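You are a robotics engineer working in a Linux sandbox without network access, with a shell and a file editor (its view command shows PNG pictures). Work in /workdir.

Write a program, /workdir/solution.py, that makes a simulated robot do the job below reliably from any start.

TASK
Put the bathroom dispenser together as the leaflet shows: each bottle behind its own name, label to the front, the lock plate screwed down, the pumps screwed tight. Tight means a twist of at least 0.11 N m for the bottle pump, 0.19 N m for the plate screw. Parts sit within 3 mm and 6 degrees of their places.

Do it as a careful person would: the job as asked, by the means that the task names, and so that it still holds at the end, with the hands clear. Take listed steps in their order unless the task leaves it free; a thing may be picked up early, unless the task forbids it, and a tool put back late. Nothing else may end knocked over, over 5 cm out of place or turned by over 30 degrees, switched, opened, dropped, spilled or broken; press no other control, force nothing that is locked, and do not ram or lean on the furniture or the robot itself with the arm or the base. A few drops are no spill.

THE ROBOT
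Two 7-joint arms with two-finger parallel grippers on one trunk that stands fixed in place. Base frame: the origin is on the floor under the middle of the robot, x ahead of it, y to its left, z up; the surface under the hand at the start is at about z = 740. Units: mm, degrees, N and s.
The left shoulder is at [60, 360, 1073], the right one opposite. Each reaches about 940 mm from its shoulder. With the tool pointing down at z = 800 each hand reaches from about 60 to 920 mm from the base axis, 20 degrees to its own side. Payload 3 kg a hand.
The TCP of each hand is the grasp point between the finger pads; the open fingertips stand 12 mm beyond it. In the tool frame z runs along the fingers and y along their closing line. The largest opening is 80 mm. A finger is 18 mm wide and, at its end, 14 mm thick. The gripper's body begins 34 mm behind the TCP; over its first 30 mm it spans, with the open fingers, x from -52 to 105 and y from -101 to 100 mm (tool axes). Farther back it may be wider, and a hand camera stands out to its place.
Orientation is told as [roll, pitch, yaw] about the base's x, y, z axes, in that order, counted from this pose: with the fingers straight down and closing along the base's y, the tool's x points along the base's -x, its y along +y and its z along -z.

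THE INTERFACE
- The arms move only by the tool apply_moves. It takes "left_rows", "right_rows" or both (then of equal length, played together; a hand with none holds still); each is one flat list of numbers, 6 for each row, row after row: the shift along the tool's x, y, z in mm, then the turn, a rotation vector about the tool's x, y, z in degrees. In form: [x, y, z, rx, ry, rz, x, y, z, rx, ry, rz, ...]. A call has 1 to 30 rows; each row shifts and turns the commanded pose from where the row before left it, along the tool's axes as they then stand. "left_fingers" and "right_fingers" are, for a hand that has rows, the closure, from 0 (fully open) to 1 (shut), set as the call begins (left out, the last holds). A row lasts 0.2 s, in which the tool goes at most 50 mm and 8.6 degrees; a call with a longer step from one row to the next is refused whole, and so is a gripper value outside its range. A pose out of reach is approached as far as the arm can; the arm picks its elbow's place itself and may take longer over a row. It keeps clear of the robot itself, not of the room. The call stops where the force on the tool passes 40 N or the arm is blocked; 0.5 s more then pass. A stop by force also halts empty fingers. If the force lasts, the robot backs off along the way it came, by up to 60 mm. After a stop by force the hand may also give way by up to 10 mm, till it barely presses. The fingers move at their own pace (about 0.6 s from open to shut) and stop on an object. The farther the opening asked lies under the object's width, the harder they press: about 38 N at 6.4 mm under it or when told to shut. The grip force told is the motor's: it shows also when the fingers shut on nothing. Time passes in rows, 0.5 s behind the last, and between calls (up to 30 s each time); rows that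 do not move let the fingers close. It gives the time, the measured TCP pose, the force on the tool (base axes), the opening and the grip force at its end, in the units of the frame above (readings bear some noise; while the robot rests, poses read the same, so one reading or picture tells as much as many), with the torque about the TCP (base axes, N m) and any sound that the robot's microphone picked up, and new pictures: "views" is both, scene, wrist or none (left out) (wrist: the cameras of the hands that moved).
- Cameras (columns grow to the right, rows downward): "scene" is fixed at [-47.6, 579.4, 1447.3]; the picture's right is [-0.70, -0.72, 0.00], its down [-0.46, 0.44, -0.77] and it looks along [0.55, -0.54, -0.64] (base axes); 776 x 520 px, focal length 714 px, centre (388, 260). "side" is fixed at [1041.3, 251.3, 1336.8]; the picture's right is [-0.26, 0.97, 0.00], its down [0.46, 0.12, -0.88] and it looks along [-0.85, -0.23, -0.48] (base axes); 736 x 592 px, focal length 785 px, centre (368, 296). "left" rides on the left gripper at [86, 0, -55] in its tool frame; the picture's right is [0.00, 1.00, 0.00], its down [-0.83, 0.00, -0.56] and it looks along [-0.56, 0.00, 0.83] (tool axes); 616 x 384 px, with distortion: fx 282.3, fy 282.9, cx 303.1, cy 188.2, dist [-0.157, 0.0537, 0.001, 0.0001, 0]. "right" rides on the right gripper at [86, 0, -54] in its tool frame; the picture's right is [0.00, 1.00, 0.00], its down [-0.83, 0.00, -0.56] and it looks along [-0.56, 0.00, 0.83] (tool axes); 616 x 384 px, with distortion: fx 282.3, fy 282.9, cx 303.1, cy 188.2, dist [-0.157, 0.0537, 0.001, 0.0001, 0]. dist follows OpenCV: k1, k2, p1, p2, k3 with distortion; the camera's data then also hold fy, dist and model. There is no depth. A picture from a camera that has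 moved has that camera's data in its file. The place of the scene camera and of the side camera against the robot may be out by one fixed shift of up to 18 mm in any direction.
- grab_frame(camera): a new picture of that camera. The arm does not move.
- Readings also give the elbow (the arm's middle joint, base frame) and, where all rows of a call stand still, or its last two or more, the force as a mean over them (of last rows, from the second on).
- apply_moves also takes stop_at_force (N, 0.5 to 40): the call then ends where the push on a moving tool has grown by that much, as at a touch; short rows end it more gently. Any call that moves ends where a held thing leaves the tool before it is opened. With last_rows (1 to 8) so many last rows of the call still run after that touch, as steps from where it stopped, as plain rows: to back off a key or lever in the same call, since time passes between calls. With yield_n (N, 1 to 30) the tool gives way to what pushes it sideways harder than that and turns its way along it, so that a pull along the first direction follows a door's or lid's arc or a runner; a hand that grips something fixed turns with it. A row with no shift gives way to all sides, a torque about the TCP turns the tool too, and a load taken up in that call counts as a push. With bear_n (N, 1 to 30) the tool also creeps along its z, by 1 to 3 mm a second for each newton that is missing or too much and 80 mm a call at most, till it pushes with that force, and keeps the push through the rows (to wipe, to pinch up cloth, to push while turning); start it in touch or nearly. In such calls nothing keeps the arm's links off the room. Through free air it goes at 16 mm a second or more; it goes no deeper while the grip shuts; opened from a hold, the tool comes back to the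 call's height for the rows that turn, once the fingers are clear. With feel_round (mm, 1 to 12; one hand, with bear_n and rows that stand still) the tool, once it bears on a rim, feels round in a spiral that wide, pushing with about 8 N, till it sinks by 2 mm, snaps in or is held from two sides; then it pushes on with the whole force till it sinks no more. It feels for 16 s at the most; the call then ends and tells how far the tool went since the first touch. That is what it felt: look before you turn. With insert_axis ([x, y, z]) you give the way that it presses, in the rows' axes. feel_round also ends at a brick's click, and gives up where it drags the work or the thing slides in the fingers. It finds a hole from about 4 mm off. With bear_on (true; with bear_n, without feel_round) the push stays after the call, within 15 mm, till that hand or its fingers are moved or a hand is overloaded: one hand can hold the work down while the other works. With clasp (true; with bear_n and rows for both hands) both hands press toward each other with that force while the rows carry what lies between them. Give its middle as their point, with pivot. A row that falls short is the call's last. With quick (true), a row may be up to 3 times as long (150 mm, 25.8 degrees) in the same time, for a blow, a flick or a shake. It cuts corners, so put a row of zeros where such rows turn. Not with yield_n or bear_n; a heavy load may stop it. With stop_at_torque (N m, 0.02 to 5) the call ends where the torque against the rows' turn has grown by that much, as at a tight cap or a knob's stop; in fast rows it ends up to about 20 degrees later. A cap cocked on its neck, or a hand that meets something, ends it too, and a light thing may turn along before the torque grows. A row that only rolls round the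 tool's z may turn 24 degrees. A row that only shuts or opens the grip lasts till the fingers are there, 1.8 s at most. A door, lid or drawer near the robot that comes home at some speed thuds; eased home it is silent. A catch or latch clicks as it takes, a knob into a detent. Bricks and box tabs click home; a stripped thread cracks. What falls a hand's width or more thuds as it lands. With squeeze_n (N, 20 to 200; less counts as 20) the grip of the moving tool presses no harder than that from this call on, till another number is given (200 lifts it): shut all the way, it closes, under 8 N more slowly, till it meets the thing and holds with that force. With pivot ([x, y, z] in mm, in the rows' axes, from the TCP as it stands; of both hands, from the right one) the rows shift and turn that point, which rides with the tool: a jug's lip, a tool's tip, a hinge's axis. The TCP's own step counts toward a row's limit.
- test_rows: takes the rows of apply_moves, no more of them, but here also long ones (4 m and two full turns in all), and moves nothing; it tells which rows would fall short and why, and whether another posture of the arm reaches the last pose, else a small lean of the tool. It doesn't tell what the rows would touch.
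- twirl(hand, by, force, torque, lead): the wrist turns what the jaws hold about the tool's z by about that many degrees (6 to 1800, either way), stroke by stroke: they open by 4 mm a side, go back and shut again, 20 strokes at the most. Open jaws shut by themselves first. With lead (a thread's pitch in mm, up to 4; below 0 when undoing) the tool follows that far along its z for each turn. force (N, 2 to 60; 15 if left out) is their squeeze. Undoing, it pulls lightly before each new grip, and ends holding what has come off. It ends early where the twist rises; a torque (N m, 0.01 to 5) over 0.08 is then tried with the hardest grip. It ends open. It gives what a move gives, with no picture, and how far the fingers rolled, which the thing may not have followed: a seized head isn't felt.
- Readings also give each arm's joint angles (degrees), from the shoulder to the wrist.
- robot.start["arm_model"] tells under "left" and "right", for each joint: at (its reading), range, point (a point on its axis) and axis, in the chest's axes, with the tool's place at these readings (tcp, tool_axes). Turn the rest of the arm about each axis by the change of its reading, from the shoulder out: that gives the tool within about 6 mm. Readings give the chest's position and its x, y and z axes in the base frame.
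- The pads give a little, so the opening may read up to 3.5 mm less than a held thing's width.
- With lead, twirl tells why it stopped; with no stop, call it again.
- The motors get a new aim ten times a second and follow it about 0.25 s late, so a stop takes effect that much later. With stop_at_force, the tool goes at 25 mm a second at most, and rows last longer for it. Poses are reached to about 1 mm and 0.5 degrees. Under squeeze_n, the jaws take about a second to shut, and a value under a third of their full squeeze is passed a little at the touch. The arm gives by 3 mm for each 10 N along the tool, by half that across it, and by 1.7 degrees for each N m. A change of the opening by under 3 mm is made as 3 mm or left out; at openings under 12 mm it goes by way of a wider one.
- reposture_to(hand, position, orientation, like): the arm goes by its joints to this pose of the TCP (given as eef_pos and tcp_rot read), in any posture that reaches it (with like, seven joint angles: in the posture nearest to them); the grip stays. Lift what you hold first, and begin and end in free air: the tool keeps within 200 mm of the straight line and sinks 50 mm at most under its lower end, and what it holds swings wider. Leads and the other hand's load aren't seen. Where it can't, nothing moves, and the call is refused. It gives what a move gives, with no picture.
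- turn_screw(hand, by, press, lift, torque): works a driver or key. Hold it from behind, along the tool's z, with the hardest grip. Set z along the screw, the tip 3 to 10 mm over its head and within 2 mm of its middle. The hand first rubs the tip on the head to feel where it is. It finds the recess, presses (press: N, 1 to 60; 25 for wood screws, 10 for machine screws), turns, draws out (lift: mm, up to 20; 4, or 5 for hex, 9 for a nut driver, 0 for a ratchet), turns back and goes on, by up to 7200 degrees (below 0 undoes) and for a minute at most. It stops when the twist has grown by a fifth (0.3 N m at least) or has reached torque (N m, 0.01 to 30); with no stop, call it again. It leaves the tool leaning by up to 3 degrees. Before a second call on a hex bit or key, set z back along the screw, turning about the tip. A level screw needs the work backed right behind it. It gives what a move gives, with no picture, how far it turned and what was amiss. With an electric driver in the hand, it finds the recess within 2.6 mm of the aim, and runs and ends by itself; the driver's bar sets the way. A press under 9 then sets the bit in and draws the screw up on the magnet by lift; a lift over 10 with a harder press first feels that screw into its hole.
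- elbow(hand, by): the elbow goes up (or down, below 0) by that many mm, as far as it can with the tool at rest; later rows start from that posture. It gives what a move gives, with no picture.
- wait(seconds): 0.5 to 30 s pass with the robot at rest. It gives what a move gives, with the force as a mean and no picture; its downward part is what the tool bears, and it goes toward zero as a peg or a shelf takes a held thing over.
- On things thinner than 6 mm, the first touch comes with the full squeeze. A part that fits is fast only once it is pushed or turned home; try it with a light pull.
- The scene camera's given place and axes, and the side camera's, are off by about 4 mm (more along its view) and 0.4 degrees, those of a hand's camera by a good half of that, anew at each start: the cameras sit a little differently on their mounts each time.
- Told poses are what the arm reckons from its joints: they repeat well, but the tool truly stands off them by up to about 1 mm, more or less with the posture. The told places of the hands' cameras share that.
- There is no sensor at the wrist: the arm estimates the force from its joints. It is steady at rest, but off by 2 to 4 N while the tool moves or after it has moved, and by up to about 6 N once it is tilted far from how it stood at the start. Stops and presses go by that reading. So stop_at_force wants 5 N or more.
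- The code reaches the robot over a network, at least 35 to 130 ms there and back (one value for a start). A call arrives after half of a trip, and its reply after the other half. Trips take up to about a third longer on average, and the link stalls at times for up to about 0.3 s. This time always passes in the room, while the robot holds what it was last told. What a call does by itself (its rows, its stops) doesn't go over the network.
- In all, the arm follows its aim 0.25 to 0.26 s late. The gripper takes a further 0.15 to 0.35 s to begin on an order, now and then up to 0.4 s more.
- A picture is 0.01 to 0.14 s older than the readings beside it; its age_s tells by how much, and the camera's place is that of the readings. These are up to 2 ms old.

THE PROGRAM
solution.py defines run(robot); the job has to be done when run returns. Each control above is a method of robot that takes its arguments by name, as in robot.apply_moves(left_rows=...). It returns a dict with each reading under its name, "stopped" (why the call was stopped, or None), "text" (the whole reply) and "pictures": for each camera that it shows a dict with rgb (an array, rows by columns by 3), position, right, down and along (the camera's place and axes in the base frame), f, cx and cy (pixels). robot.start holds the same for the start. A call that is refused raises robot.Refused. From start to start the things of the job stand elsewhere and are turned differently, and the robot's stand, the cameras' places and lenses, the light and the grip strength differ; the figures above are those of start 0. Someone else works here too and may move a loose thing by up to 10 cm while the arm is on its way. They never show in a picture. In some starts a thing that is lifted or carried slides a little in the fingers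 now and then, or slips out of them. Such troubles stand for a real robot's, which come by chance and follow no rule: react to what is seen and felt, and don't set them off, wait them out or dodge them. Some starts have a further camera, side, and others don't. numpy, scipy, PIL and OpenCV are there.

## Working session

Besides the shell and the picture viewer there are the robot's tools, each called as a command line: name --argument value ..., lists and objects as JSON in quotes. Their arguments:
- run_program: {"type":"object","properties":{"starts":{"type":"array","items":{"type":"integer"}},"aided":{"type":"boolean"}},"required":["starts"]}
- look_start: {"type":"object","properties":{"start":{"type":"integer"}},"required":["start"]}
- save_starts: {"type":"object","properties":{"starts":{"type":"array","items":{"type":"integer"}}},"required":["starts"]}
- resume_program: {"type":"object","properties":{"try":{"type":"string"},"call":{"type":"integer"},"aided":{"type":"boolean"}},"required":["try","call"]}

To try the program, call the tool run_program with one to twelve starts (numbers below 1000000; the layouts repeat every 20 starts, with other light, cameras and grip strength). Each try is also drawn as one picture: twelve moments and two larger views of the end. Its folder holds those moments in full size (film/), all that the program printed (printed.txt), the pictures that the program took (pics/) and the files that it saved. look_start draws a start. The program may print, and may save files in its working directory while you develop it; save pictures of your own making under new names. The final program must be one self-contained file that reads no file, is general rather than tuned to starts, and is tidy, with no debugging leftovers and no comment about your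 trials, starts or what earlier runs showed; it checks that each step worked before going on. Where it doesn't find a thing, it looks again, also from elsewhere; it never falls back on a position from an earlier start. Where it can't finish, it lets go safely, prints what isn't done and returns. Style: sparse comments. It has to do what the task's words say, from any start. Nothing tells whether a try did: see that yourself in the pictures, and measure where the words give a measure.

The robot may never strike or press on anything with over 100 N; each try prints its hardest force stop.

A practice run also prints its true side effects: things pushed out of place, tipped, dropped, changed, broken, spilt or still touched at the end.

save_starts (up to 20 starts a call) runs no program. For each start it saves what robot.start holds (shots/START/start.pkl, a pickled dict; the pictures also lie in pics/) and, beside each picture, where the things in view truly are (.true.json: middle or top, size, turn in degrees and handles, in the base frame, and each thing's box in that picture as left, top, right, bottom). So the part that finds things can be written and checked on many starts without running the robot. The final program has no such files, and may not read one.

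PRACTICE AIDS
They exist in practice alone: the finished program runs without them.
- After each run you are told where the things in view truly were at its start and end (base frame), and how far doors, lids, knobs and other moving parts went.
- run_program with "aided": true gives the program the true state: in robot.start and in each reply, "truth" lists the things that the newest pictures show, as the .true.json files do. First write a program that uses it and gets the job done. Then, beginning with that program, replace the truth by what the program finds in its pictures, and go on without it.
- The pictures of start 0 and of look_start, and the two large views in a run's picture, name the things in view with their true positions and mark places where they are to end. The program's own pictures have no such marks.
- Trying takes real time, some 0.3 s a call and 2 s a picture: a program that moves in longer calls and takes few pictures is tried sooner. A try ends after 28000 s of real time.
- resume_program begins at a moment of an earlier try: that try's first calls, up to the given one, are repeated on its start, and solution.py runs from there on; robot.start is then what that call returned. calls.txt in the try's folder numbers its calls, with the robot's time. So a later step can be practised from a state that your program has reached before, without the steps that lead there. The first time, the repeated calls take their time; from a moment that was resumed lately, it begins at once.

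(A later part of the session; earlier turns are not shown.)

```bash
cd /workdir; cat dev/src/f_finder.py
```

```text
# ---------------------------------------------------------------- finding things

class Finder:
    """Knows the parts of the job, and finds them with the hands' cameras."""

    def __init__(self, link):
        self.scene = scene = Scene()
        self.hands = self.right, self.left = Hand(link, "right", scene), Hand(link, "left", scene)
        self.left.other, self.right.other = self.right, self.left
        self.board = scene.board
        self.holder, self.plate = scene.add(HOLDER, "holder"), scene.add(PLATE, "lock plate")
        self.driver = scene.add(DRIVER, "screwdriver")
        self.bottles = [scene.add(model, f"{name} bottle") for name, model in BOTTLES.items()]
        self.screws = [scene.add(SCREW, "screw") for _ in POSTS]
        self.pumps = [scene.add(PUMP, "pump") for _ in POCKETS]
        self.pocket, self.labelled = {}, set()

    def survey(self):
        for hand in self.hands:
            hand.park()
        overviews = self.find_board()
        self.place_leaflet(overviews)
        for hand, zones in ((self.right, [(-220, self.pumps)]),
                            (self.left, [(230, self.bottles), (70, [self.driver, *self.screws])])):
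            overviews += self.calibrate(hand)
            self.place_leaflet(overviews)
            views = []
            for y, things in zones:
                centre = self.board.at(0, y, 0)
                views += self.scan(hand, centre)
                for thing in things:
                    thing.pose = upright(centre)
                    self.spot(thing, views, centre, (160, 190))
            for bottle in self.bottles:
                if bottle.found and not bottle.lies and self.scene.refit(bottle, views) > GOOD_MATCH:
                    self.judge_label(bottle, views)
        self.read_tags()

    def overview(self, hand, at):
        hand.other.park()
        return hand.view_from(hand.viewpoint(at, 470, 0, 22))

    def find_board(self):
        for hand, y in ((self.right, -80), (self.left, 120), (self.right, -250), (self.left, -40)):
            centre = vec(480, y, self.scene.floor)
            views = [self.overview(hand, centre)]
            if self.spot(self.board, views, centre, (220, 260)):
                self.scene.fixtures.found = True
                if all(self.spot(thing, views, self.board.p, (150, 340)) for thing in (self.holder, self.plate)):
                    return views
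        raise Trouble("the board with the holder and the plate was not found")

    def place_leaflet(self, views):
        """It stands behind the board, more or less to one side."""
        leaflet, stance = self.scene.leaflet, Stance(self.board.R, 0, (0,))
        _, leaflet.pose = search(LEAFLET, [stance], views, self.board.p, (0, 120), self.scene.resting(leaflet))[0][0]
        leaflet.found = True

    def calibrate(self, hand):
        """Corrects the camera's mount from views of the plate from opposite sides, and returns them."""
        for _ in range(3):
            views = [self.overview(hand, self.plate.p)]
            if self.scene.refit(self.plate, views) < GOOD_MATCH / 2:
                self.spot(self.plate, views, self.board.p, (150, 340))
            views += [hand.view_from(hand.viewpoint(self.plate.at(20, 0, 10), 240, yaw)) for yaw in (0, -170 * hand.side)]
            height = self.plate.p[2]
            if fit(self.plate, views, self.scene.resting(), FLAT + vec(0, 0, 5, 0, 0, 0), LEVEL,
                   (8, 6, 4, 3, 2, 2, 2), hand.lens) > GOOD_MATCH:
                rise = (self.plate.p[2] - height) * (1 if hand is self.right else 0.5)
                self.plate.pose = at_height(self.plate.p, height), self.plate.R
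                self.scene.floor += rise
                for thing in (self.board, *self.scene.things):
                    if not thing.carrier:
                        thing.pose = thing.p + Z * rise, thing.R
                for thing in (self.board, self.holder):
                    self.scene.refit(thing, views)
                return views
            hand.lens.error = np.zeros(6)
        raise Trouble(f"the {hand.name} camera did not show the plate clearly")

    def read_tags(self):
        """Gives each bottle the pocket whose name tag has its colour."""
        tags = {y: carry(self.holder.pose, NAME_TAG + (-0.5, y, 0)) for y in POCKETS}
        hand = self.looker(self.holder.p)
        views = [hand.look_at(np.vstack(list(tags.values())), self.holder, facing=-self.holder.R[:, 0])]
        share = {(bottle, y): share_of(bottle.model.solids[0].colour, tags[y], views).mean()
                 for bottle in self.bottles for y in POCKETS}
        order = max(itertools.permutations(POCKETS), key=lambda ys: sum(share[pair] for pair in zip(self.bottles, ys)))
        self.pocket = dict(zip(self.bottles, order))

    def looker(self, point):
        """The hand that is to look at a point. The other one makes room."""
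        hand = min(self.hands, key=lambda h: norm(point - h.shoulder) + 350 * bool(h.load) + 0.2 * norm(point - h.aim[0]))
        hand.other.park()
        return hand

    def scan(self, hand, centre):
        area = centre + lattice(np.linspace(-120, 120, 5), np.linspace(-100, 100, 5), 15)
        views = []
        for _ in range(3):
            views.append(hand.look_at(area, unlike=views, distances=(280, 330)))
        return views

    def seats(self, thing):
        """The places made for a thing."""
        if thing in self.pumps:
            seats = [self.board.seat(*at, STAND_HEIGHT + PUMP_STANDING) for at in STANDS]
            return seats + [bottle.seat(0, 0, BOTTLE_HEIGHT + PUMP_LOOSE) for bottle in self.bottles
                            if bottle.carrier is self.holder]
        if thing in self.screws:
            seats = [self.board.seat(*at, BLOCK_HEIGHT + SCREW_HEAD) for at in SCREW_HOLES]
            return seats + [self.plate.seat(0, y, PLATE_THICKNESS + SCREW_LOOSE) for y in POSTS if self.plate.carrier is self.holder]
        if thing in self.bottles:
            return [self.holder.seat(0, y, POCKET_FLOOR) for y in POCKETS]
        return [self.holder.seat(0, 0, POST_HEIGHT)] if thing is self.plate else []

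    def is_free(self, place, thing):
        """Whether no other thing of this kind is at the place."""
        return not any(other.model is thing.model and norm(other.p - place.p) < 9 for other in self.scene.resting(thing))

    def can_rest(self, thing, others):
        """Whether a loose thing's pose is borne by something, and not inside anything."""
        above = self.scene.over_ground(thing.corners)
        borne = above < 5 or Obstacles(others).clearance(thing.model, thing.pose) < 5
        return borne and above > -14 and not any(other.contains(thing.marks, 3) for other in others)

    def spot(self, thing, views, centre, half=(220, 140), tumbled=False):
        """Searches the views for a thing: in its seats, on the board, perhaps askew. Returns whether it shows."""
        best = GOOD_MATCH, thing.carrier, thing.local
        thing.found = False
        self.labelled.discard(thing)
        others = [other for other in self.scene.resting() if not other.rides_on(thing)]
        look = partial(search, thing.model, views=views, centre=at_height(centre, self.scene.floor), half=half, others=others)

        def guesses():
            seats = [seat for seat in self.seats(thing) if np.all(np.abs(seat.p - centre)[:2] < half)]
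            yield [(seat.carrier, seat.pose) for seat in seats if self.is_free(seat, thing)], False
            for rank in zip(*look(thing.model.stances)):
                yield [(None, pose) for _, pose in rank], False
            if tumbled and thing.model not in (HOLDER, SCREW):
                ranked = sorted(itertools.chain(*look(thing.model.tumbles, fineness=30)), key=lambda entry: -entry[0])
                yield [(None, pose) for _, pose in ranked[:24]], True

        for poses, askew in guesses():
            for thing.carrier, pose in poses:
                thing.pose = pose
                if askew:
                    match = fit(thing, views, others, ASKEW, reaches=WIDE) - 0.1
                else:
                    match = self.scene.refit(thing, views)
                match -= 0.2 * thing.suspect
                if match > best[0] and self.is_free(thing, thing) and (
                        norm(thing.p - pose[0]) < 12 if thing.carrier else self.can_rest(thing, others)):
                    best = match, thing.carrier, thing.local
            if best[0] > SURE_MATCH:
                break
        thing.match, thing.carrier, thing.local = best
        thing.found = thing.match > GOOD_MATCH
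        return thing.found

    def confirm(self, thing):
        """Looks at a thing where it should be. Returns whether it is there."""
        hand, views = self.looker(thing.p), []
        for _ in range(2):
            views.append(hand.look_at(thing.marks, thing, views))
            if self.scene.shows(thing, views[-1:]) and thing.match > GOOD_MATCH + 0.2 * thing.suspect:
                return True
        return False

    def find(self, thing):
        if thing.held or thing.found and self.confirm(thing):
            return
        thing.found = False
        zones = sorted((self.board.at(0, y, 0) for y in (-220, 0, 220)), key=lambda zone: norm(zone - thing.p))
        for centre in [at_height(thing.middle, self.scene.floor), *zones]:
            if self.spot(thing, self.scan(self.looker(centre), centre), centre, tumbled=True) and self.confirm(thing):
                return
        thing.found = False
        raise Trouble(f"the {thing.name} was not found")

    def read_nozzle(self, pump):
        """Looks down on a standing pump. Returns how far it is turned from where it was thought to point."""
        hand, views = self.looker(pump.p), []
        for _ in range(2):
            views.append(hand.look_at(ring(pump.at(0, 0, 25), 28), pump, views, distances=(180,), pitches=(12, 5)))
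        if not self.scene.shows(pump, views):
            raise Trouble("the pump is not where it was")
        nozzles = [Thing(NOZZLE, (pump.p, spin(Z * yaw))) for yaw in range(0, 360, 4)]
        for nozzle in nozzles:
            fit(nozzle, views, (), vec(0, 0, 0, 0, 0, 2), reaches=(2, 2))
        before, pump.pose = pump.yaw, max(nozzles, key=lambda nozzle: nozzle.match).pose
        return wrap(pump.yaw - before)

    def faces(self, bottle, views):
        """For each side of a bottle that the views show, how much print it bears."""
        found = {}
        for yaw, view in itertools.product(SIDES, views):
            pose = compose(bottle.pose, upright((0, 0, 0), yaw))
            points = carry(pose, LABEL)
            few = points[::4, ::4].reshape(-1, 3)
            facing = unit(few.mean(0) - view.eye[0]) @ pose[1][:, 0]
            if facing > 0.3 and view.sees(few, self.scene.resting(), bottle).mean() > 0.9:
                found[yaw] = max(found.get(yaw, 0), lettering(view, points))
        return found

    def judge_label(self, bottle, views):
        """Turns a bottle's frame so that the label is on its -x side, if the views tell. Returns the unseen sides."""
        faces = self.faces(bottle, views)
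        unseen = [yaw for yaw in SIDES if yaw not in faces]
        printed = max(faces.values(), default=0) > PRINTED
        if printed or len(unseen) <= 1:
            yaw = max(faces, key=faces.get) if printed or not unseen else unseen[0]
            bottle.pose = compose(bottle.pose, upright((0, 0, 0), yaw))
            self.labelled.add(bottle)
        return unseen

    def look_at_side(self, bottle, yaw):
        pose = compose(bottle.pose, upright((0, 0, 0), yaw))
        points = carry(pose, LABEL[::6, ::6].reshape(-1, 3))
        return self.looker(bottle.p).look_at(points, bottle, facing=-pose[1][:, 0])

    def read_label(self, bottle):
        views, unseen = [], SIDES
        for yaw in sorted(SIDES, key=lambda yaw: abs(wrap(bottle.yaw + yaw - 180))):
            if bottle not in self.labelled and yaw in unseen:
                views.append(self.look_at_side(bottle, yaw))
                unseen = self.judge_label(bottle, views)
        if bottle not in self.labelled:
            bottle.pose = compose(bottle.pose, upright((0, 0, 0), unseen[0]))
            self.labelled.add(bottle)
```

```bash
cd /workdir; sed -n 234,290p runs/046_start44/log.txt | cut -c1-220; sed -n 197,222p runs/046_start44/calls.txt | cut -c1-260; cat dev/src/dbg.py
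```

```text
 305 ===== put in the right screw call 169
 305 # start_screw  call 169
 305   plan screw ('2.96', 'right', 'yaw 0') 0.1s
 305   plan screw ('0.74', 'right', 'yaw -146 z4 lean-0 open20') 0.0s
 305 # find screw call 169
 314  view 51 left [296.   53.6 932. ] [0.0, 18.0, -59.7] q [-14 -13  67 144  10  59 -15] elb [  41  277 1388]
 314   fit screw      m0.92 v51 [278.2  84.7 770. ] yaw 0.1 tilt 0.0 d [ 0.2  0.2 -0. ] 0.0  | err   0.2  -0.3   0.0 tyaw 0 tilt 0
 314 # fetch screw  call 173
 314   plan screw ('3.26', 'right', 'yaw 0') 0.3s
 318 # grab screw  call 174
 324  view 52 right [278.5  84.8 929.4] [0.0, 0.1, 0.1] q [-36 -22 100 136  32  45  41] elb [   1 -217 1360]
 324   fit screw      m1.00 v52 [277.4  85.6 770. ] yaw 0.1 tilt 0.0 d [-0.7  0.9 -0. ] 0.0  | err  -0.6   0.6   0.0 tyaw 0 tilt 0
 326  view 53 right [277.5  85.5 792.6] [0.0, 0.1, 0.1] q [-61 -37 131 133  55  34  26] elb [   3 -126 1294]
 326   fit screw      m0.92 v53 [278.3  85.3 770. ] yaw 0.1 tilt 0.0 d [ 0.9 -0.3 -0. ] 0.0  | err   0.3   0.3   0.0 tyaw 0 tilt 0
 329   settle -> None r [278.3  86.1 793.6] [0.0, 0.1, 0.1] F [0.1, 2.4, 0.9] Tz 0.01 w 19.8
 331   sink -> False r [278.8  85.6 779.2] [0.0, 0.0, 0.1] F [1.7, 1.2, 1.4] Tz 0.02 w 19.8
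 332   close_on -> None r [278.6  84.8 779. ] [0.0, 0.0, 0.1] F [-0.1, 0.8, 1.3] Tz 0.04 w 7.6
 334 # hover   call 186
 336    >> heard: thud
 336    >> stopped in row 11 (right hand): the held thing left the tool; the commanded pose is now the measured one
 336 PRINT Could not put in the right screw: the right arm was stopped: stopped in row 11 (right hand): the held thing left the tool; the commanded pose is now the measured one.
 348 # find holder call 196
 351  view 54 right [400.9  -3.6 932. ] [0.0, -13.8, -0.2] q [ 37   1  10 144 -22  28  66] elb [ 119 -298 1388]
 351   fit holder     m0.96 v54 [463.    1.2 750. ] yaw 0.1 tilt 0.0 d [-0.2  1.   0. ] 0.1  | err   0.0   1.2   2.0 tyaw 0 tilt 0
 351 ===== put in the right screw call 199
 351 # start_screw  call 199
 351   plan screw ('0.74', 'right', 'yaw -146 z4 lean-0 open20') 0.0s
 351 # find screw call 199
 361  view 55 left [337.  163.5 946.8] [-0.1, -14.0, 150.1] q [  27  -17    8  155    4   56 -178] elb [  40  357 1399]
 361   area screw      m0.94 v55 [255.6 203.1 755.2] yaw -146 tilt 78 | err  -0.9   0.5   0.6 tyaw 177 tilt 78
 361 # fetch screw  call 202
 361   plan screw ('3.11', 'right', 'yaw 34 z4 lean-0 open20') 0.1s
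 367 # grab screw  call 203
 373  view 56 right [254.6 202.1 932.4] [0.4, 12.0, 34.3] q [ 59  23  11 108   3  60  33] elb [ 148 -184 1334]
 373   area screw      m0.98 v56 [256.1 203.6 755.2] yaw -146 tilt 78 | err  -0.4   1.0   0.6 tyaw 177 tilt 78
 376  view 57 right [255.1 202.6 783.4] [0.4, 12.0, 34.3] q [ 60  38  10 108   1  44  33] elb [ 179 -129 1271]
 376   area screw      m0.88 v57 [256.1 203.1 755.2] yaw -146 tilt 78 | err  -0.4   0.5   0.6 tyaw 177 tilt 78
 378   settle -> None r [254.5 201.9 783.2] [-0.1, 12.1, 33.7] F [0.5, 0.8, -0.6] Tz 0.14 w 20.5
 380   sink -> False r [254.4 201.6 764.7] [-0.1, 12.1, 33.7] F [0.8, 1.5, 0.6] Tz 0.17 w 20.5
 381   close_on -> None r [254.3 201.7 764.7] [-0.1, 12.1, 33.7] F [1.0, 1.5, 0.4] Tz 0.15 w 7.9
 382 # hover   call 214
 387    >> right hand out of reach, approached as far as the arm can: row 15 (row 15: the arm would meet the other arm; short by 15.0 mm and 
 387 PRINT Could not put in the right screw: the right arm was stopped: out of reach.
 395 # find_load call 222
 395  view 58 right [376.3 159.4 979.3] [-34.6, 44.8, 71.0] q [ 36  56  58  74 -69 125   4] elb [ 252 -135 1212]
 395 # find holder call 223
 402    >> left hand out of reach, approached as far as the arm can: row 13 (row 13: the arm would meet the other arm; short by 44.0 mm and 1
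 402 PRINT Could not take stock: the left arm was stopped: out of reach.
 404    >> left hand out of reach, approached as far as the arm can: row 1 (row 1: the arm would meet the other arm; short by 7.0 mm and 0.0 
 405    >> left hand out of reach, approached as far as the arm can: row 1 (row 1: the arm would meet the other arm; short by 8.0 mm and 0.0 
 408 # find_load call 234
 409  view 59 right [ 419.6 -248.5  979.4] [-34.7, 44.8, 70.9] q [-66  37 109 150 -75 100   0] elb [ 201 -482 1341]
 409 # find holder call 235
 411    >> left hand out of reach, approached as far as the arm can: row 1 (row 1: the arm would meet the other arm; short by 23.0 mm and 1.0
 411 PRINT Could not take stock: the left arm was stopped: out of reach.
 414    >> left hand out of reach, approached as far as the arm can: row 1 (row 1: the arm would meet the other arm; short by 6.0 mm and 0.0 
 415    >> left hand out of reach, approached as far as the arm can: row 1 (row 1: the arm would meet the other arm; short by 14.0 mm and 0.0
197 348.7 s apply_moves
198 350.1 s apply_moves
199 350.9 s apply_moves
200 354.2 s apply_moves
201 360.1 s apply_moves
202 360.9 s apply_moves
203 367.0 s apply_moves
204 371.2 s apply_moves
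205 372.5 s apply_moves
206 373.4 s apply_moves
207 374.9 s apply_moves
208 375.8 s apply_moves
209 376.7 s apply_moves
210 377.6 s apply_moves
211 378.4 s apply_moves
212 379.8 s apply_moves
213 381.2 s apply_moves
214 382.4 s apply_moves
215 387.4 s apply_moves
216 388.6 s apply_moves
217 389.5 s apply_moves
218 390.7 s apply_moves
219 391.5 s apply_moves
220 392.3 s apply_moves
221 393.6 s apply_moves
222 394.6 s apply_moves


import pickle, builtins, time as _time, os, traceback
np.set_printoptions(suppress=True, precision=1, linewidth=220)
_print = builtins.print
DBG = dict(link=None, truth={}, n=0, job=None, quiet=0)
def log(*a):
    with open("log.txt", "a") as f: _print("%4.0f" % DBG["t"] if "t" in DBG else "", *a, file=f)
def print(*a):
    log("PRINT", *a); _print(*a)
_call = Link.call
def _logged(self, control, **a):
    DBG["link"] = self; DBG["calls"] = DBG.get("calls", 0) + 1
    r = _call(self, control, **a); DBG["t"] = r["time"]
    for l in r["text"].split("\n"):
        if l and not l.startswith(("time", "left_", "right_", "chest", "left joints", "right joints", "stops so far")) and "picture" not in l: log("   >>", l[:130])
    if r.get("pictures") and r.get("truth"): DBG["truth"] = r["truth"]
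    return r
Link.call = _logged
TNAME = {"board": "board", "holder": "holder", "lock plate": "lock plate", "screwdriver": "driver", "screw": "plate screw", "pump": "pump"}
def vs_truth(t):
    key = TNAME.get(t.name, t.name.split()[0])
    c = t.middle if t.name != "board" else t.p
    T = [q for q in DBG["truth"] if key in q["name"]]
    if not T: return ""
    q = min(T, key=lambda q: norm(vec(*q["centre"]) - c)); e = c - q["centre"]
    if t.name == "board": e[2] = 0
    return "| err %5.1f %5.1f %5.1f tyaw %d tilt %d" % (*e, wrap(q["yaw"] + 90), q["tilt"])
def tilt_of(t): return np.degrees(np.arccos(np.clip(t.R[2, 2], -1, 1)))
_fit = fit
def fit(thing, views, *a, **k):
    p0, R0 = thing.pose
    m = _fit(thing, views, *a, **k)
    key = (id(thing), getattr(views[0], "n", 0)); prev = DBG.get("lastfit", (None, 0)); DBG["lastfit"] = key, max(m, prev[1]) if prev[0] == key else m
    if not thing.name or prev[0] == key and m <= prev[1] + 0.01: return m
    log("  fit %-10s m%.2f v%s" % (thing.name[:10], m, ",".join(str(getattr(v, "n", "?")) for v in views)), thing.p, "yaw %.1f tilt %.1f" % (heading(thing.R[:, 2]) if thing.lies else thing.yaw, tilt_of(thing)), "d", thing.p - p0, "%.1f" % norm(rotvec_of(thing.R @ R0.T)), "HELD" if thing.held else "", vs_truth(thing))
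    with open("fits.pkl", "ab") as f: pickle.dump(dict(views=[v.n for v in views], name=thing.name, before=(p0, R0), after=thing.pose, match=m, held=thing.carrier.name if thing.held else None, error=views[0].lens.error, t=DBG.get("t"),
        others=[(o.name, o.pose) for o in DBG["job"].scene.resting(thing)], truth=DBG["truth"]), f)
    return m
_fit_area = fit_area
def fit_area(thing, views, others):
    p0, R0 = thing.pose; m = _fit_area(thing, views, others)
    if m > 0.3 or thing.found: log("  area %-10s m%.2f v%s" % (thing.name[:10], m, ",".join(str(v.n) for v in views)), thing.p, "yaw %.0f tilt %.0f" % (heading(thing.R[:, 2]), tilt_of(thing)), vs_truth(thing))
    with open("fits.pkl", "ab") as f: pickle.dump(dict(views=[v.n for v in views], name=thing.name, before=(p0, R0), after=thing.pose, match=m, held=None, error=views[0].lens.error, t=DBG.get("t"),
        others=[(o.name, o.pose) for o in others], truth=DBG["truth"]), f)
    return m
_view = Hand.view
def _v(self):
    v = _view(self); DBG["n"] += 1; v.n = DBG["n"]; pic = dict(self.link.now["pictures"][self.name])
    cv2.imwrite("v%03d.png" % v.n, pic.pop("rgb")[:, :, ::-1])
    pickle.dump(dict(pic=pic, arm=self.name, tool=self.pose, width=self.width, mount=self.lens.mount, wood=self.lens.wood, error=self.lens.error, truth=self.link.now.get("truth"), other=(self.other.pose, self.other.width),
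        loads=[(h.load.name, h.load.pose) for h in (self, self.other) if h.load]), open("v%03d.pkl" % v.n, "wb"))
    log(" view", v.n, self.name, self.pose[0], self.read("tcp_rot"), "q", np.round(self.read("joint angles")).astype(int), "elb", np.round(self.read("elbow")).astype(int))
    return v
Hand.view = _v
def st(arm, tag=""):
    log(tag, arm.name[0], arm.pose[0], arm.read("tcp_rot"), "F", arm.read("wrist_force"), "Tz", arm.read("torque")[2], "w", arm.width)
def traced(cls, *names, state=False):
    for name in names:
        def wrap_(f, name=name):
            def g(self, *a, **k):
                if not state: log("#", name, *[getattr(x, "name", "") for x in a], "call", DBG.get("calls"))
                r = f(self, *a, **k)
                if state: st(self, "  %s -> %s" % (name, np.round(r, 1) if isinstance(r, float) else r))
                return r
            return g
        if hasattr(cls, name): setattr(cls, name, wrap_(getattr(cls, name)))
_init = Finder.__init__
def _i(self, link):
    DBG["job"] = self; _init(self, link)
Finder.__init__ = _i
_faces = Finder.faces
def _f(self, b, views):
    r = _faces(self, b, views); log("  faces", b.name, "yaw %.0f" % b.yaw, {k: round(v, 2) for k, v in r.items()}, vs_truth(b)); return r
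Finder.faces = _f
traced(Finder, "survey", "calibrate", "find", "spot", "read_label", "read_tags")
traced(Hand, "grab", "hover", "withdraw", "find_load")
_clear = Hand.is_clear
def _ic(self, goals, obstacles):
    r = _clear(self, goals, obstacles)
    if r: log("  low way", *[g[0] for g in goals])
    return r
Hand.is_clear = _ic
traced(Hand, "close_on", "lower", state=True)
traced(Arm, "sink", "settle", state=True)
traced(Mover, "hand_over", "set_down", "fetch", "shift", "drag", "shed", "stand_up", "put_aside")
traced(Job, "seat_bottle", "lay_plate", "take_plate", "take_driver", "return_driver", "start_screw", "tighten_screw", "set_pump", "tighten_pump")
def describe(thing, g):
    p, R = grip_on(thing, g); s = "yaw %.0f" % swing_twist(R)[1]
    if g.rough: s += " z%.0f lean%.0f open%.0f" % (g.pose[0][2], np.degrees(np.arcsin(-g.pose[1][2, 2])), g.opening)
    if g.start: s += " skew%.0f off%.0f" % (norm(rotvec_of(g.start[1] @ g.pose[1].T)), norm(g.start[0] - g.pose[0]))
    return s
_plan = Mover.plan
def _p(self, thing, *a, **k):
    t0 = _time.process_time(); r = _plan(self, thing, *a, **k)
    if len(a) > 1 or k: return r
    log("  plan", thing.name, r and ("%.2f" % r.cost, r.hand.name, describe(thing, r.grasp)), "%.1fs" % (_time.process_time() - t0)); return r
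Mover.plan = _p

import io, base64
def _shared():
    d = {k: v for k, v in globals().items() if isinstance(v, (type, Model)) and getattr(v, "__module__", None) == Job.__module__ or isinstance(v, Model)}
    d.update({"B" + k: v for k, v in BOTTLES.items()}); return d
def checkpoint(job, name):
    log("=====", name, "call", DBG.get("calls"))
    ids = {id(v): k for k, v in _shared().items()}; link = job.left.link; ids[id(link.robot)] = "robot"; ids[id(link.now)] = "now"
    class P(pickle.Pickler):
        def persistent_id(self, o): return ids.get(id(o))
    with open("state%03d.pkl" % DBG.get("calls", 0), "wb") as f: P(f).dump((job, DBG["n"], DBG.get("calls", 0)))
def restore(robot, blob):
    d = dict(_shared(), robot=robot, now=robot.start)
    class U(pickle.Unpickler):
        def persistent_load(self, k): return d[k]
    job, DBG["n"], DBG["calls"] = U(io.BytesIO(base64.b64decode(blob))).load(); DBG["job"] = job
    for t in job.scene.things: t.__dict__.setdefault("phantoms", [])
    for h in job.hands: h.__dict__.setdefault("misses", [])
    return job
STATE = None
def make_job(robot):
    return restore(robot, STATE) if STATE else Job(Link(robot))

# fault injection: DROPS = [(name, nth pick, travel mm)]
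DROPS = []
_picks = Counter()
_close_on = Hand.close_on
def _co(self, thing, grasp):
    _close_on(self, thing, grasp)
    kind = thing.name.split()[-1]; _picks[kind] += 1
    DBG["drop" + self.name] = next((d for k, n, d in DROPS if k == kind and n == _picks[kind]), None)
Hand.close_on = _co
_play = Arm.play
def _pl(self, rows, opening=None, **options):
    left = DBG.get("drop" + self.name)
    if left is None or not self.load or options: return _play(self, rows, opening, **options)
    run = np.cumsum([norm(r[:3]) for r in rows])
    if run[-1] < left:
        DBG["drop" + self.name] = left - run[-1]; return _play(self, rows, opening, **options)
    k = int(np.searchsorted(run, left)); DBG["drop" + self.name] = None
    if k > 1: _play(self, rows[:k - 1], opening)
    log("INJECT drop", self.load.name, self.load.middle)
    _play(self, (rows[max(k - 1, 0):] + [STILL] * 4)[:4], min(80, self.width + 14))
    _play(self, [STILL] * 4); _play(self, [STILL], 0); self.aim, self.aim_known = self.pose, False
    return "the held thing left the tool (injected)"
Arm.play = _pl
```

```bash
cd /workdir; awk '/===== put in the right screw/{f=1} f' runs/046_start70/log.txt | grep -v "settle\|# find \|# fetch\|# start_screw\|# withdraw" | cut -c1-175 | sed 's/ q \[.*//' | head -135
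```

```text
 306 ===== put in the right screw call 181
 306   plan screw ('3.41', 'left', 'yaw 14 z4 lean-0 open20') 0.0s
 306   plan screw ('2.87', 'right', 'yaw 0 z4 lean-0 open20') 0.0s
 315  view 54 left [354.4  14.8 932.5] [0.0, 18.0, -90.0]
 315   area screw      m0.92 v54 [360.8  50.1 755.9] yaw 14 tilt 78 | err  -0.8  -1.8   1.3 tyaw -128 tilt 78
 315   plan screw ('5.16', 'left', 'yaw -166 z4 lean-0 open20') 0.1s
 315 # grab screw  call 185
 321  view 55 left [362.5  50.9 932.6] [0.0, 11.9, -166.0]
 321   area screw      m0.91 v55 [360.3  50.6 755.9] yaw 14 tilt 78 | err  -1.3  -1.3   1.3 tyaw -128 tilt 78
 323  view 56 left [361.6  51.8 783.9] [-0.1, 12.0, -166.0]
 323   area screw      m0.53 v56 [360.3  50.6 755.9] yaw 14 tilt 78 | err  -1.3  -1.3   1.3 tyaw -128 tilt 78
 326   sink -> False l [362.3  51.  765.1] [-0.1, 12.0, -165.9] F [-0.3, -0.3, 2.9] Tz 0.06 w 20.0
 327   close_on -> None l [362.4  51.1 765.1] [-0.1, 12.0, -165.9] F [-0.2, -0.3, 2.8] Tz 0.05 w 7.8
 328 # hover   call 194
 340  view 57 left [511.2  79.7 980.7] [176.0, 89.8, -93.4]
 340   fit lock plate m0.84 v57 [514.5 -49.9 872.7] yaw 0.7 tilt 0.0 d [1.8 0.2 0. ] 0.1  | err   1.5   1.1   0.2 tyaw 1 tilt 0
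 345  view 58 left [512.8  80.  904.9] [-25.3, 89.8, 65.3]
 345   fit lock plate m0.88 v58 [515.2 -50.1 872.7] yaw 0.8 tilt 0.0 d [ 0.7 -0.1  0. ] 0.1  | err   2.2   0.9   0.2 tyaw 1 tilt 0
 352    >> stopped in row 8 (left hand): the force on the tool changed by as much as was asked; the commanded pose now lies on the row's line
 352   sink -> True l [514.1  72.5 896.6] [-20.0, 89.9, 70.7] F [-4.7, 0.0, 3.1] Tz 0.39 w 7.8
 352   lower -> -1.0 l [514.1  72.5 896.6] [-20.0, 89.9, 70.7] F [-4.7, 0.0, 3.1] Tz 0.39 w 7.8
 357  view 59 left [513.5  80.5 901.7] [-1.2, 90.0, 89.6]
 357   fit screw hole m0.90 v59 [513.3  72.6 877.7] yaw 0.0 tilt 0.0 d [-0.2  0.6  0. ] 0.0  | err   1.3   1.6 -13.8 tyaw 164 tilt 1
 357   fit screw's he m1.00 v59 [513.7  71.3 898.8] yaw 0.0 tilt 0.0 d [ 0.1 -0.6  0. ] 0.0  
 361  view 60 left [513.6  81.5 901.5] [-2.4, 90.0, 88.4]
 361   fit screw hole m0.90 v60 [513.3  72.7 877.7] yaw 0.0 tilt 0.0 d [-0.   0.2  0. ] 0.0  | err   1.3   0.7 -13.8 tyaw 164 tilt 1
 361   fit screw's he m1.00 v60 [513.8  72.3 898.6] yaw 0.0 tilt 0.0 d [-0. -0.  0.] 0.0  
 363  view 61 left [512.9  81.8 901.6] [0.7, 90.0, 91.5]
 363   fit screw hole m1.00 v61 [513.4  72.8 877.7] yaw 0.0 tilt 0.0 d [0.1 0.  0. ] 0.0  | err   2.4   0.8 -13.8 tyaw 164 tilt 1
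 363   fit screw's he m1.00 v61 [513.1  72.6 898.7] yaw 0.0 tilt 0.0 d [ 0. -0.  0.] 0.0  
 366    >> stopped in row 12 (left hand): the force on the tool changed by as much as was asked; the commanded pose now lies on the row's lin
 366   sink -> True l [514.3  81.7 889.1] [-69.5, 90.0, 21.5] F [-1.7, -2.6, 2.5] Tz 0.44 w 7.8
 366   lower -> -0.2 l [514.3  81.7 889.1] [-69.5, 90.0, 21.5] F [-1.7, -2.6, 2.5] Tz 0.44 w 7.8
 370 ===== put in the right screw call 226
 370   plan screw ('0.39', 'left', 'yaw -89') 0.1s
 370   plan screw ('2.87', 'right', 'yaw 0 z4 lean-0 open20') 0.0s
 375  view 62 left [ 554.    72.5 1000.8] [0.0, 18.1, -0.3]
 375   fit screw      m0.93 v62 [513.2  71.2 886.2] yaw -89.0 tilt 0.0 d [-1.3 -1.3  0. ] 0.0  | err   0.2  -0.8   0.2 tyaw 167 tilt 0
 375   plan screw ('0.96', 'right', 'yaw 91') 0.4s
 380 # grab screw  call 230
 388  view 63 right [513.8  71.5 930.4] [-0.1, 0.1, 90.8]
 388   fit screw      m0.89 v63 [512.7  73.1 886.2] yaw -89.0 tilt 0.0 d [-0.6  1.8  0. ] 0.0  | err  -0.3   1.1   0.2 tyaw 167 tilt 0
 389  view 64 right [512.5  72.5 909.7] [-0.1, 0.1, 90.8]
 389   fit screw      m0.99 v64 [512.4  73.3 886.2] yaw -89.0 tilt 0.0 d [-0.3  0.2  0. ] 0.0  | err  -0.6   1.3   0.2 tyaw 167 tilt 0
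 394   sink -> False r [512.6  73.1 895.6] [0.2, 0.0, 91.2] F [-0.8, 1.6, 1.6] Tz -0.1 w 19.6
 396   close_on -> None r [511.9  73.4 895.4] [0.2, 0.0, 91.2] F [-1.7, 1.2, 0.4] Tz -0.16 w 7.8
 397 # hover   call 242
 400  view 65 right [ 516.9 -171.6  943.2] [0.1, 0.2, 90.8]
 400   fit lock plate m0.99 v65 [510.9 -50.9 872.7] yaw 0.3 tilt 0.0 d [-4.2 -1.6  0. ] 0.4  | err  -0.1   0.1   0.2 tyaw 0 tilt 0
 402  view 66 right [ 511.4 -173.2  910.4] [0.1, -0.1, 90.4]
 402   fit lock plate m0.98 v66 [510.4 -50.7 872.7] yaw 0.5 tilt 0.0 d [-0.5  0.1  0. ] 0.1  | err  -0.6   0.3   0.2 tyaw 0 tilt 0
 406    >> stopped in row 8 (right hand): the force on the tool changed by as much as was asked; the commanded pose now lies on the row's lin
 406   sink -> True r [ 512.6 -165.2  902.5] [0.1, -0.1, 90.4] F [-1.6, 0.3, 2.1] Tz -0.03 w 7.8
 406   lower -> -0.6 r [ 512.6 -165.2  902.5] [0.1, -0.1, 90.4] F [-1.6, 0.3, 2.1] Tz -0.03 w 7.8
 409  view 67 right [ 511.5 -173.2  907.9] [0.1, -0.1, 90.4]
 409   fit screw hole m1.00 v67 [ 511.6 -173.   877.7] yaw 0.0 tilt 0.0 d [ 0.1 -0.3  0. ] 0.0  | err  -0.4   1.0 -13.8 tyaw 166 tilt 1
 409   fit screw's he m1.00 v67 [ 511.5 -173.5  899.1] yaw 0.0 tilt 0.0 d [ 0.  -0.5  0. ] 0.0  
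 412    >> stopped in row 11 (right hand): the force on the tool changed by as much as was asked; the commanded pose now lies on the row's li
 412   sink -> True r [ 511.6 -173.1  897.3] [-0.4, 0.0, 90.4] F [-1.4, -0.4, 2.1] Tz 0.08 w 7.8
 412   lower -> 2.1 r [ 511.6 -173.1  897.3] [-0.4, 0.0, 90.4] F [-1.4, -0.4, 2.1] Tz 0.08 w 7.8
 420    >> the right tool went since the first touch: [-1.9, 0.8, -2.7]
 420    >> stopped in row 2 (right hand): it sank and bears again, or is held from two sides; the commanded pose is now the measured one
 422    >> stopped in row 3 (right hand): the force on the tool changed by as much as was asked; the commanded pose now lies on the row's lin
 422   sink -> True r [ 510.1 -172.   894.5] [0.1, 0.6, 90.3] F [-2.0, 1.6, 0.1] Tz 0.15 w 7.8
 422   lower -> -0.7 r [ 510.1 -172.   894.5] [0.1, 0.6, 90.3] F [-2.0, 1.6, 0.1] Tz 0.15 w 7.8
 423 pressed r [ 510.1 -172.   894.4] [0.1, 0.6, 90.3] F [-3.0, 1.2, 3.2] Tz 0.15 w 7.8
 472    >> fingers rolled: 760.0
 472    >> strokes: 6
 472 twirled r [ 509.5 -171.7  892.4] [0.0, 0.9, 49.5] F [-1.2, 1.7, 1.0] Tz 0.08 w 14.7
 522    >> fingers rolled: 760.0
 522    >> strokes: 6
 522 twirled r [ 509.4 -171.8  891.4] [-0.4, 0.5, 8.1] F [-1.9, -0.4, 1.8] Tz 0.08 w 14.7
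 571    >> fingers rolled: 760.0
 571    >> strokes: 5
 571 twirled r [ 508.8 -171.7  890. ] [-0.4, 0.6, -32.7] F [-1.6, 1.4, 1.5] Tz 0.04 w 15.0
 576    >> stopped in row 8 (right hand): the force on the tool changed by as much as was asked; the commanded pose now lies on the row's lin
 576   sink -> True r [ 510.2 -172.8  894. ] [-0.8, 0.4, -32.7] F [-1.2, 0.8, 0.5] Tz 0.03 w 0.0
 576 proud 0.2828889693396377
 579 ===== put in the left screw call 266
 579   plan screw ('2.87', 'right', 'yaw 0 z4 lean-0 open20') 0.0s
 586  view 68 left [354.2 107.5 933.2] [0.0, 17.9, -60.2]
 586   area screw      m0.97 v68 [345.9 135.9 755.9] yaw 0 tilt 78 | err   0.1  -1.1   1.3 tyaw -142 tilt 78
 586   plan screw ('4.37', 'left', 'yaw -180 z4 lean-0 open20') 0.1s
 586 # grab screw  call 270
 592  view 69 left [347.7 136.5 932.5] [0.0, 12.0, 179.8]
 592   area screw      m0.98 v69 [345.4 136.9 755.9] yaw 0 tilt 78 | err  -0.4  -0.1   1.3 tyaw -142 tilt 78
 595  view 70 left [347.6 136.6 784. ] [0.1, 12.0, 179.9]
 595   area screw      m0.11 v70 [342.7 135.2 755.9] yaw 25 tilt 78 | err -97.4  34.9   1.3 tyaw 151 tilt 78
 595   area screw      m0.11 v70 [342.7 135.2 755.9] yaw 25 tilt 78 | err -97.4  34.9   1.3 tyaw 151 tilt 78
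 595 PRINT Could not put in the left screw: the screw is not where it was.
 613  view 71 left [523.2 -47.1 930.4] [-0.1, -0.1, -149.9]
 613   fit holder     m0.98 v71 [510.4 -51.6 750.7] yaw -0.2 tilt 0.0 d [-2.4 -0.7  0. ] 0.6  | err  -0.6  -1.6   2.7 tyaw -1 tilt 0
 613 ===== put in the left screw call 288
 613   plan screw ('2.13', 'right', 'yaw 0 z4 lean-0 open20') 0.0s
 615  view 72 left [414.  136.8 932.3] [0.2, -14.1, 180.0]
 615   area screw      m0.28 v72 [336.4 135.6 755.9] yaw 80 tilt 78 | err -97.9  30.9   1.3 tyaw 151 tilt 78
 615   area screw      m0.28 v72 [336.4 135.6 755.9] yaw 80 tilt 78 | err -97.9  30.9   1.3 tyaw 151 tilt 78
 622  view 73 left [367.2 120.5 932.9] [0.1, 18.1, -30.3]
 622   area screw      m0.00 v73 [331.6 132.1 755.9] yaw -90 tilt 78 | err -101.4  42.9   1.3 tyaw 151 tilt 78
 622   area screw      m0.00 v73 [331.6 132.1 755.9] yaw -90 tilt 78 | err -101.4  42.9   1.3 tyaw 151 tilt 78
 624  view 74 left [367.5 137.4 966.3] [0.0, 17.9, -0.1]
 630  view 75 left [418.7 136.8 951.7] [-0.1, -14.0, -179.9]
 633  view 76 left [377.5  66.9 951.7] [-0.1, -13.9, 120.2]
 633 # spot screw   call 298
 633   fit screw      m0.00 v74,75,76 [330.9  36.9 770.7] yaw 0.5 tilt 0.0 d [3.6 3.4 0. ] 0.0  | err -102.1 -60.1   9.7 tyaw 151 tilt 78
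 633   fit screw      m0.44 v74,75,76 [505.8  73.  886.4] yaw -0.1 tilt 0.0 d [-2.6  2.8  0. ] 0.0  | err  72.8 -24.0 125.4 tyaw 151 tilt 78
 633   area screw      m0.93 v74,75,76 [438.6  91.9 755.9] yaw -41 tilt 78 | err  -0.3   0.0   1.3 tyaw 151 tilt 78
 638  view 77 left [456.6  95.6 930.7] [0.1, 0.1, 179.9]
 638   area screw      m0.97 v77 [438.1  90.9 755.9] yaw -41 tilt 78 | err  -0.8  -1.0   1.3 tyaw 151 tilt 78
 638   plan screw None 0.0s
 638 # drag screw  call 300
 656   sink -> False l [432.5  95.7 763.1] [-0.2, -0.1, -59.8] F [-1.0, -1.9, 0.5] Tz 0.09 w 25.5
 661   sink -> False l [432.3 165.6 764.1] [-0.1, -0.1, -59.9] F [-0.7, -1.4, -0.9] Tz 0.13 w 7.8
 667  view 78 left [449.9 136.6 933.2] [0.2, 18.0, -59.8]
 667   area screw      m0.99 v78 [436.7 159.4 755.9] yaw -46 tilt 78 | err   0.2  -1.0   1.3 tyaw 170 tilt 78
 667   plan screw None 0.0s
 667 PRINT Could not put in the left screw: no hand can get at the screw.
 682  view 79 left [456.5 -24.4 932.3] [0.0, -13.6, -30.3]
 682   fit holder     m0.99 v79 [511.6 -50.6 750.7] yaw -0.0 tilt 0.0 d [1.1 1.  0. ] 0.1  | err   0.6  -0.6   2.7 tyaw -1 tilt 0
 682 ===== put in the left screw call 327
 682   plan screw ('0.00', 'left', 'yaw -46 z4 lean-0 open20') 0.0s
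 685  view 80 left [464.7 163.8 932.7] [0.0, 17.8, -0.3]
 685   area screw      m1.00 v80 [437.2 159.4 755.9] yaw -46 tilt 78 | err   0.7  -1.0   1.3 tyaw 170 tilt 78
 685   plan screw None 0.0s
 685 # drag screw  call 329
 702   sink -> False l [432.5 164.6 762.9] [0.0, 0.1, 0.1] F [-1.4, -0.4, 1.6] Tz 0.14 w 24.8
 705   sink -> False l [455.4 174.5 763.2] [0.1, 0.2, 0.1] F [-2.6, -0.7, 0.5] Tz 0.15 w 8.1
 711  view 81 left [488.3 173.7 932.8] [-0.3, 17.7, -0.3]
 711   area screw      m1.00 v81 [463.7 173.  755.9] yaw -1 tilt 78 | err   0.8  -0.9   1.3 tyaw -147 tilt 78
 711   plan screw ('1.73', 'left', 'yaw 179 z4 lean-0 open20') 0.1s
 711 # grab screw  call 343
 719  view 82 left [465.6 172.7 932.2] [-0.2, 11.8, 179.1]
 719   area screw      m0.92 v82 [462.2 173.5 755.9] yaw -1 tilt 78 | err  -0.7  -0.4   1.3 tyaw -147 tilt 78
 721  view 83 left [464.6 173.2 783.9] [0.1, 12.1, 179.3]
 721   area screw      m0.66 v83 [462.5 173.1 755.9] yaw -11 tilt 78 | err  -0.2   0.6   1.3 tyaw -147 tilt 78
```

```bash
cd /workdir; awk '/===== put in the right screw/{f=1} f' runs/046_start70/log.txt | grep -v "settle\|# find \|# fetch\|# start_screw\|# withdraw\|>> stopped in\|>> fingers\|>> strokes" | cut -c1-150 | sed 's/ q \[.*//' | awk '$1>721' | head -75
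```

```text
 725   sink -> False l [464.3 172.5 764.7] [0.0, 12.1, 168.9] F [-0.7, -2.6, 1.2] Tz 0.1 w 20.0
 727   close_on -> None l [464.3 172.4 764.5] [0.0, 12.1, 168.9] F [-0.8, -2.4, 1.2] Tz 0.12 w 7.8
 728 # hover   call 354
 739  view 84 left [509.6  79.5 980.1] [161.8, 90.0, -108.1]
 739   fit lock plate m0.87 v84 [510.7 -48.1 872.7] yaw -0.4 tilt 0.0 d [1.4 2.7 0. ] 0.4  | err   1.7   0.9   0.2 tyaw 0 tilt 0
 742  view 85 left [511.7  81.9 904.1] [175.9, 90.0, -94.6]
 742   fit lock plate m0.92 v85 [511.7 -48.  872.7] yaw -0.2 tilt 0.0 d [0.9 0.  0. ] 0.1  | err   2.7   1.0   0.2 tyaw 0 tilt 0
 749   sink -> True l [512.   74.3 897.4] [170.0, 90.0, -100.5] F [-4.1, -0.3, 4.6] Tz 0.27 w 7.8
 749   lower -> 0.0 l [512.   74.3 897.4] [170.0, 90.0, -100.5] F [-4.1, -0.3, 4.6] Tz 0.27 w 7.8
 754  view 86 left [512.1  82.5 903. ] [174.9, 90.0, -95.0]
 754   fit screw hole m1.00 v86 [512.   73.8 877.7] yaw 0.0 tilt 0.0 d [-0.2 -0.1  0. ] 0.0  | err   2.0  -0.2 -13.8 tyaw 165 tilt 2
 754   fit screw's he m1.00 v86 [512.3  73.7 899.3] yaw 0.0 tilt 0.0 d [ 0.2 -0.6  0. ] 0.0  
 757   sink -> True l [512.4  82.8 890. ] [-171.4, 90.0, -81.6] F [-3.9, -1.2, 4.2] Tz 0.32 w 7.8
 757   lower -> -0.1 l [512.4  82.8 890. ] [-171.4, 90.0, -81.6] F [-3.9, -1.2, 4.2] Tz 0.32 w 7.8
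 760   plan screw ('0.35', 'left', 'yaw -90') 0.1s
 760 # grab screw  call 375
 768  view 87 left [512.2  74.1 930.2] [0.0, 0.0, -90.1]
 768   fit screw      m0.68 v87 [511.   72.5 886.3] yaw -90.2 tilt 0.0 d [-1.5 -1.6  0. ] 0.0  | err   0.0  -0.5   0.3 tyaw 166 tilt 0
 769  view 88 left [511.1  72.3 910.7] [0.0, 0.0, -90.1]
 769   fit screw      m0.76 v88 [511.4  71.5 886.3] yaw -90.2 tilt 0.0 d [ 0.4 -1.   0. ] 0.0  | err   0.4  -1.5   0.3 tyaw 166 tilt 0
 774   sink -> False l [510.7  72.  894.8] [0.0, 0.1, -90.1] F [-2.3, -0.1, 0.8] Tz 0.06 w 20.0
 776   close_on -> None l [510.7  72.1 894.9] [0.0, 0.1, -90.1] F [-2.8, -0.2, 0.7] Tz 0.04 w 7.8
 777 pressed l [510.7  72.1 894.8] [0.0, 0.1, -90.1] F [-4.0, 0.7, 4.8] Tz 0.05 w 7.8
 826 twirled l [510.1  72.9 895.8] [-0.2, -0.1, -131.9] F [-1.0, 0.7, 1.3] Tz 0.09 w 15.4
 894 twirled l [510.8  74.3 893.6] [-0.5, 1.0, -8.3] F [0.0, -0.4, -0.3] Tz 0.1 w 14.5
 950    >> stopped: the arm has no room for the strokes
 950 twirled l [512.6  79.8 892.9] [0.3, 0.2, 72.6] F [-2.0, -0.7, -0.6] Tz 0.12 w 7.8
 950 PRINT Could not put in the left screw: the screw does not stay in its hole.
 974  view 89 left [450.  -54.3 933.5] [0.0, -14.0, -0.3]
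 974   fit holder     m0.79 v89 [508.3 -48.5 750.7] yaw -0.7 tilt 0.0 d [-3.2  2.1  0. ] 0.7  | err   0.3  -4.5   2.7 tyaw -1 tilt 0
 974 ===== put in the left screw call 403
 974   plan screw ('0.31', 'left', 'yaw -91') 0.1s
 978  view 90 left [ 541.7   94.9 1000.4] [-0.4, 18.3, 30.3]
 978   fit screw      m0.27 v90 [511.9  73.8 886.4] yaw -90.8 tilt 0.1 d [3.  0.2 0. ] 0.0  | err   0.9  -4.2   4.4 tyaw -104 tilt 0
 978   fit screw      m0.93 v90 [511.4  77.6 886.4] yaw -90.8 tilt 0.1 d [2.5 4.  0. ] 0.0  | err   0.4  -0.3   4.4 tyaw -104 tilt 0
 978   plan screw ('0.61', 'left', 'yaw -91') 0.3s
 978 # grab screw  call 405
 984  view 91 left [511.3  77.9 929.7] [0.0, -0.1, -90.8]
 984   fit screw      m0.50 v91 [509.7  80.5 886.4] yaw -90.8 tilt 0.1 d [-1.8  2.9  0. ] 0.0  | err  -1.3   2.5   4.4 tyaw -104 tilt 0
 986  view 92 left [509.2  80.3 910.2] [0.0, 0.0, -90.8]
 986   fit screw      m0.70 v92 [512.   82.3 886.4] yaw -90.8 tilt 0.1 d [2.4 1.8 0. ] 0.0  | err   1.0   4.3   4.4 tyaw -104 tilt 0
 989   sink -> False l [511.9  82.6 895.2] [0.0, 0.0, -90.7] F [-1.4, -0.2, 1.2] Tz 0.12 w 19.6
 991 PRINT Could not put in the left screw: the screw was not gripped well.
1007  view 93 left [454.9 -21.6 932.5] [0.2, -13.9, -29.9]
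1007   fit holder     m0.98 v93 [508.6 -44.  750.7] yaw -0.7 tilt 0.0 d [0.3 4.5 0. ] 0.0  | err   0.6  -0.0   2.7 tyaw -1 tilt 0
1007 ===== put in the left screw call 428
1007   plan screw ('0.63', 'left', 'yaw -61') 0.1s
1010  view 94 left [ 551.    86.5 1000.9] [-0.2, 17.9, -0.1]
1010   fit screw      m0.44 v94 [511.3  86.6 886.4] yaw -90.8 tilt 0.1 d [-1.1 -0.2  0. ] 0.0  | err   0.3   8.6   4.4 tyaw -104 tilt 0
1015  view 95 left [ 538.4  101.4 1003.6] [-0.1, -13.6, -149.7]
1015   fit screw      m0.23 v95 [513.3  88.1 886.4] yaw -90.8 tilt 0.1 d [0.9 1.3 0. ] 0.0  | err   2.3  10.2   4.4 tyaw -104 tilt 0
1015   fit screw      m0.30 v95 [515.7  88.1 886.4] yaw -90.8 tilt 0.1 d [3.3 1.3 0. ] 0.0  | err   4.7  10.1   4.4 tyaw -104 tilt 0
1019  view 96 left [512.7 119.7 965.9] [-0.1, -0.2, -89.8]
1023  view 97 left [431.2  86.8 951.1] [0.0, -13.9, 0.1]
1026  view 98 left [526.8 112.3 966.2] [0.1, 18.0, 59.8]
1026 # spot screw   call 438
1026   fit screw      m0.00 v96,97,98 [333.3  33.  770.7] yaw 0.5 tilt 0.0 d [ 6.  -0.6  0. ] 0.0  | err -177.7 -45.0 -111.3 tyaw -104 tilt 0
1026   fit screw      m0.49 v96,97,98 [511.8  77.6 886.4] yaw -0.9 tilt 0.0 d [ 1.3 -2.8  0. ] 0.0  | err   0.8  -0.4   4.4 tyaw -104 tilt 0
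1030  view 99 left [ 531.6  111.1 1001. ] [0.1, 18.0, 59.8]
1030   fit screw      m1.00 v99 [511.8  77.7 886.4] yaw -0.9 tilt 0.0 d [-0.1  0.1  0. ] 0.0  | err   0.8  -0.3   4.4 tyaw -104 tilt 0
1030   plan screw ('0.60', 'left', 'yaw -1') 0.5s
1030 # grab screw  call 440
1035  view 100 left [512.2  77.8 930.6] [0.1, -0.3, -0.9]
1035   fit screw      m0.83 v100 [509.   78.2 886.4] yaw -0.9 tilt 0.0 d [-2.8  0.5  0. ] 0.0  | err  -2.0   0.2   4.4 tyaw -104 tilt 0
1037  view 101 left [509.1  78.2 910.6] [0.1, -0.3, -0.9]
1037   fit screw      m0.79 v101 [508.4  78.3 886.4] yaw -0.9 tilt 0.0 d [-0.6  0.1  0. ] 0.0  | err  -2.6   0.3   4.4 tyaw -104 tilt 0
1039   sink -> False l [508.6  78.4 894.8] [0.2, 0.2, -0.9] F [-1.1, 0.0, 0.1] Tz 0.11 w 20.0
1042 PRINT Could not put in the left screw: the screw was not gripped well.
1056  view 102 left [447.4 -47.2 932.5] [-0.2, -13.6, 0.2]
1056   fit holder     m0.95 v102 [508.4 -43.8 750.7] yaw -0.7 tilt 0.0 d [-0.2  0.3  0. ] 0.0  | err   0.4   0.2   2.7 tyaw -1 tilt 0
1056 ===== put in the left screw call 462
1056   plan screw ('0.30', 'left', 'yaw 179') 0.1s
1060  view 103 left [ 527.9  113.  1001.5] [0.1, 18.0, 59.8]
1060   fit screw      m0.94 v103 [511.8  77.7 886.4] yaw -0.9 tilt 0.0 d [ 3.5 -0.9  0. ] 0.0  | err   0.8  -0.3   4.4 tyaw -104 tilt 0
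1060   plan screw ('0.60', 'left', 'yaw 179') 0.6s
```

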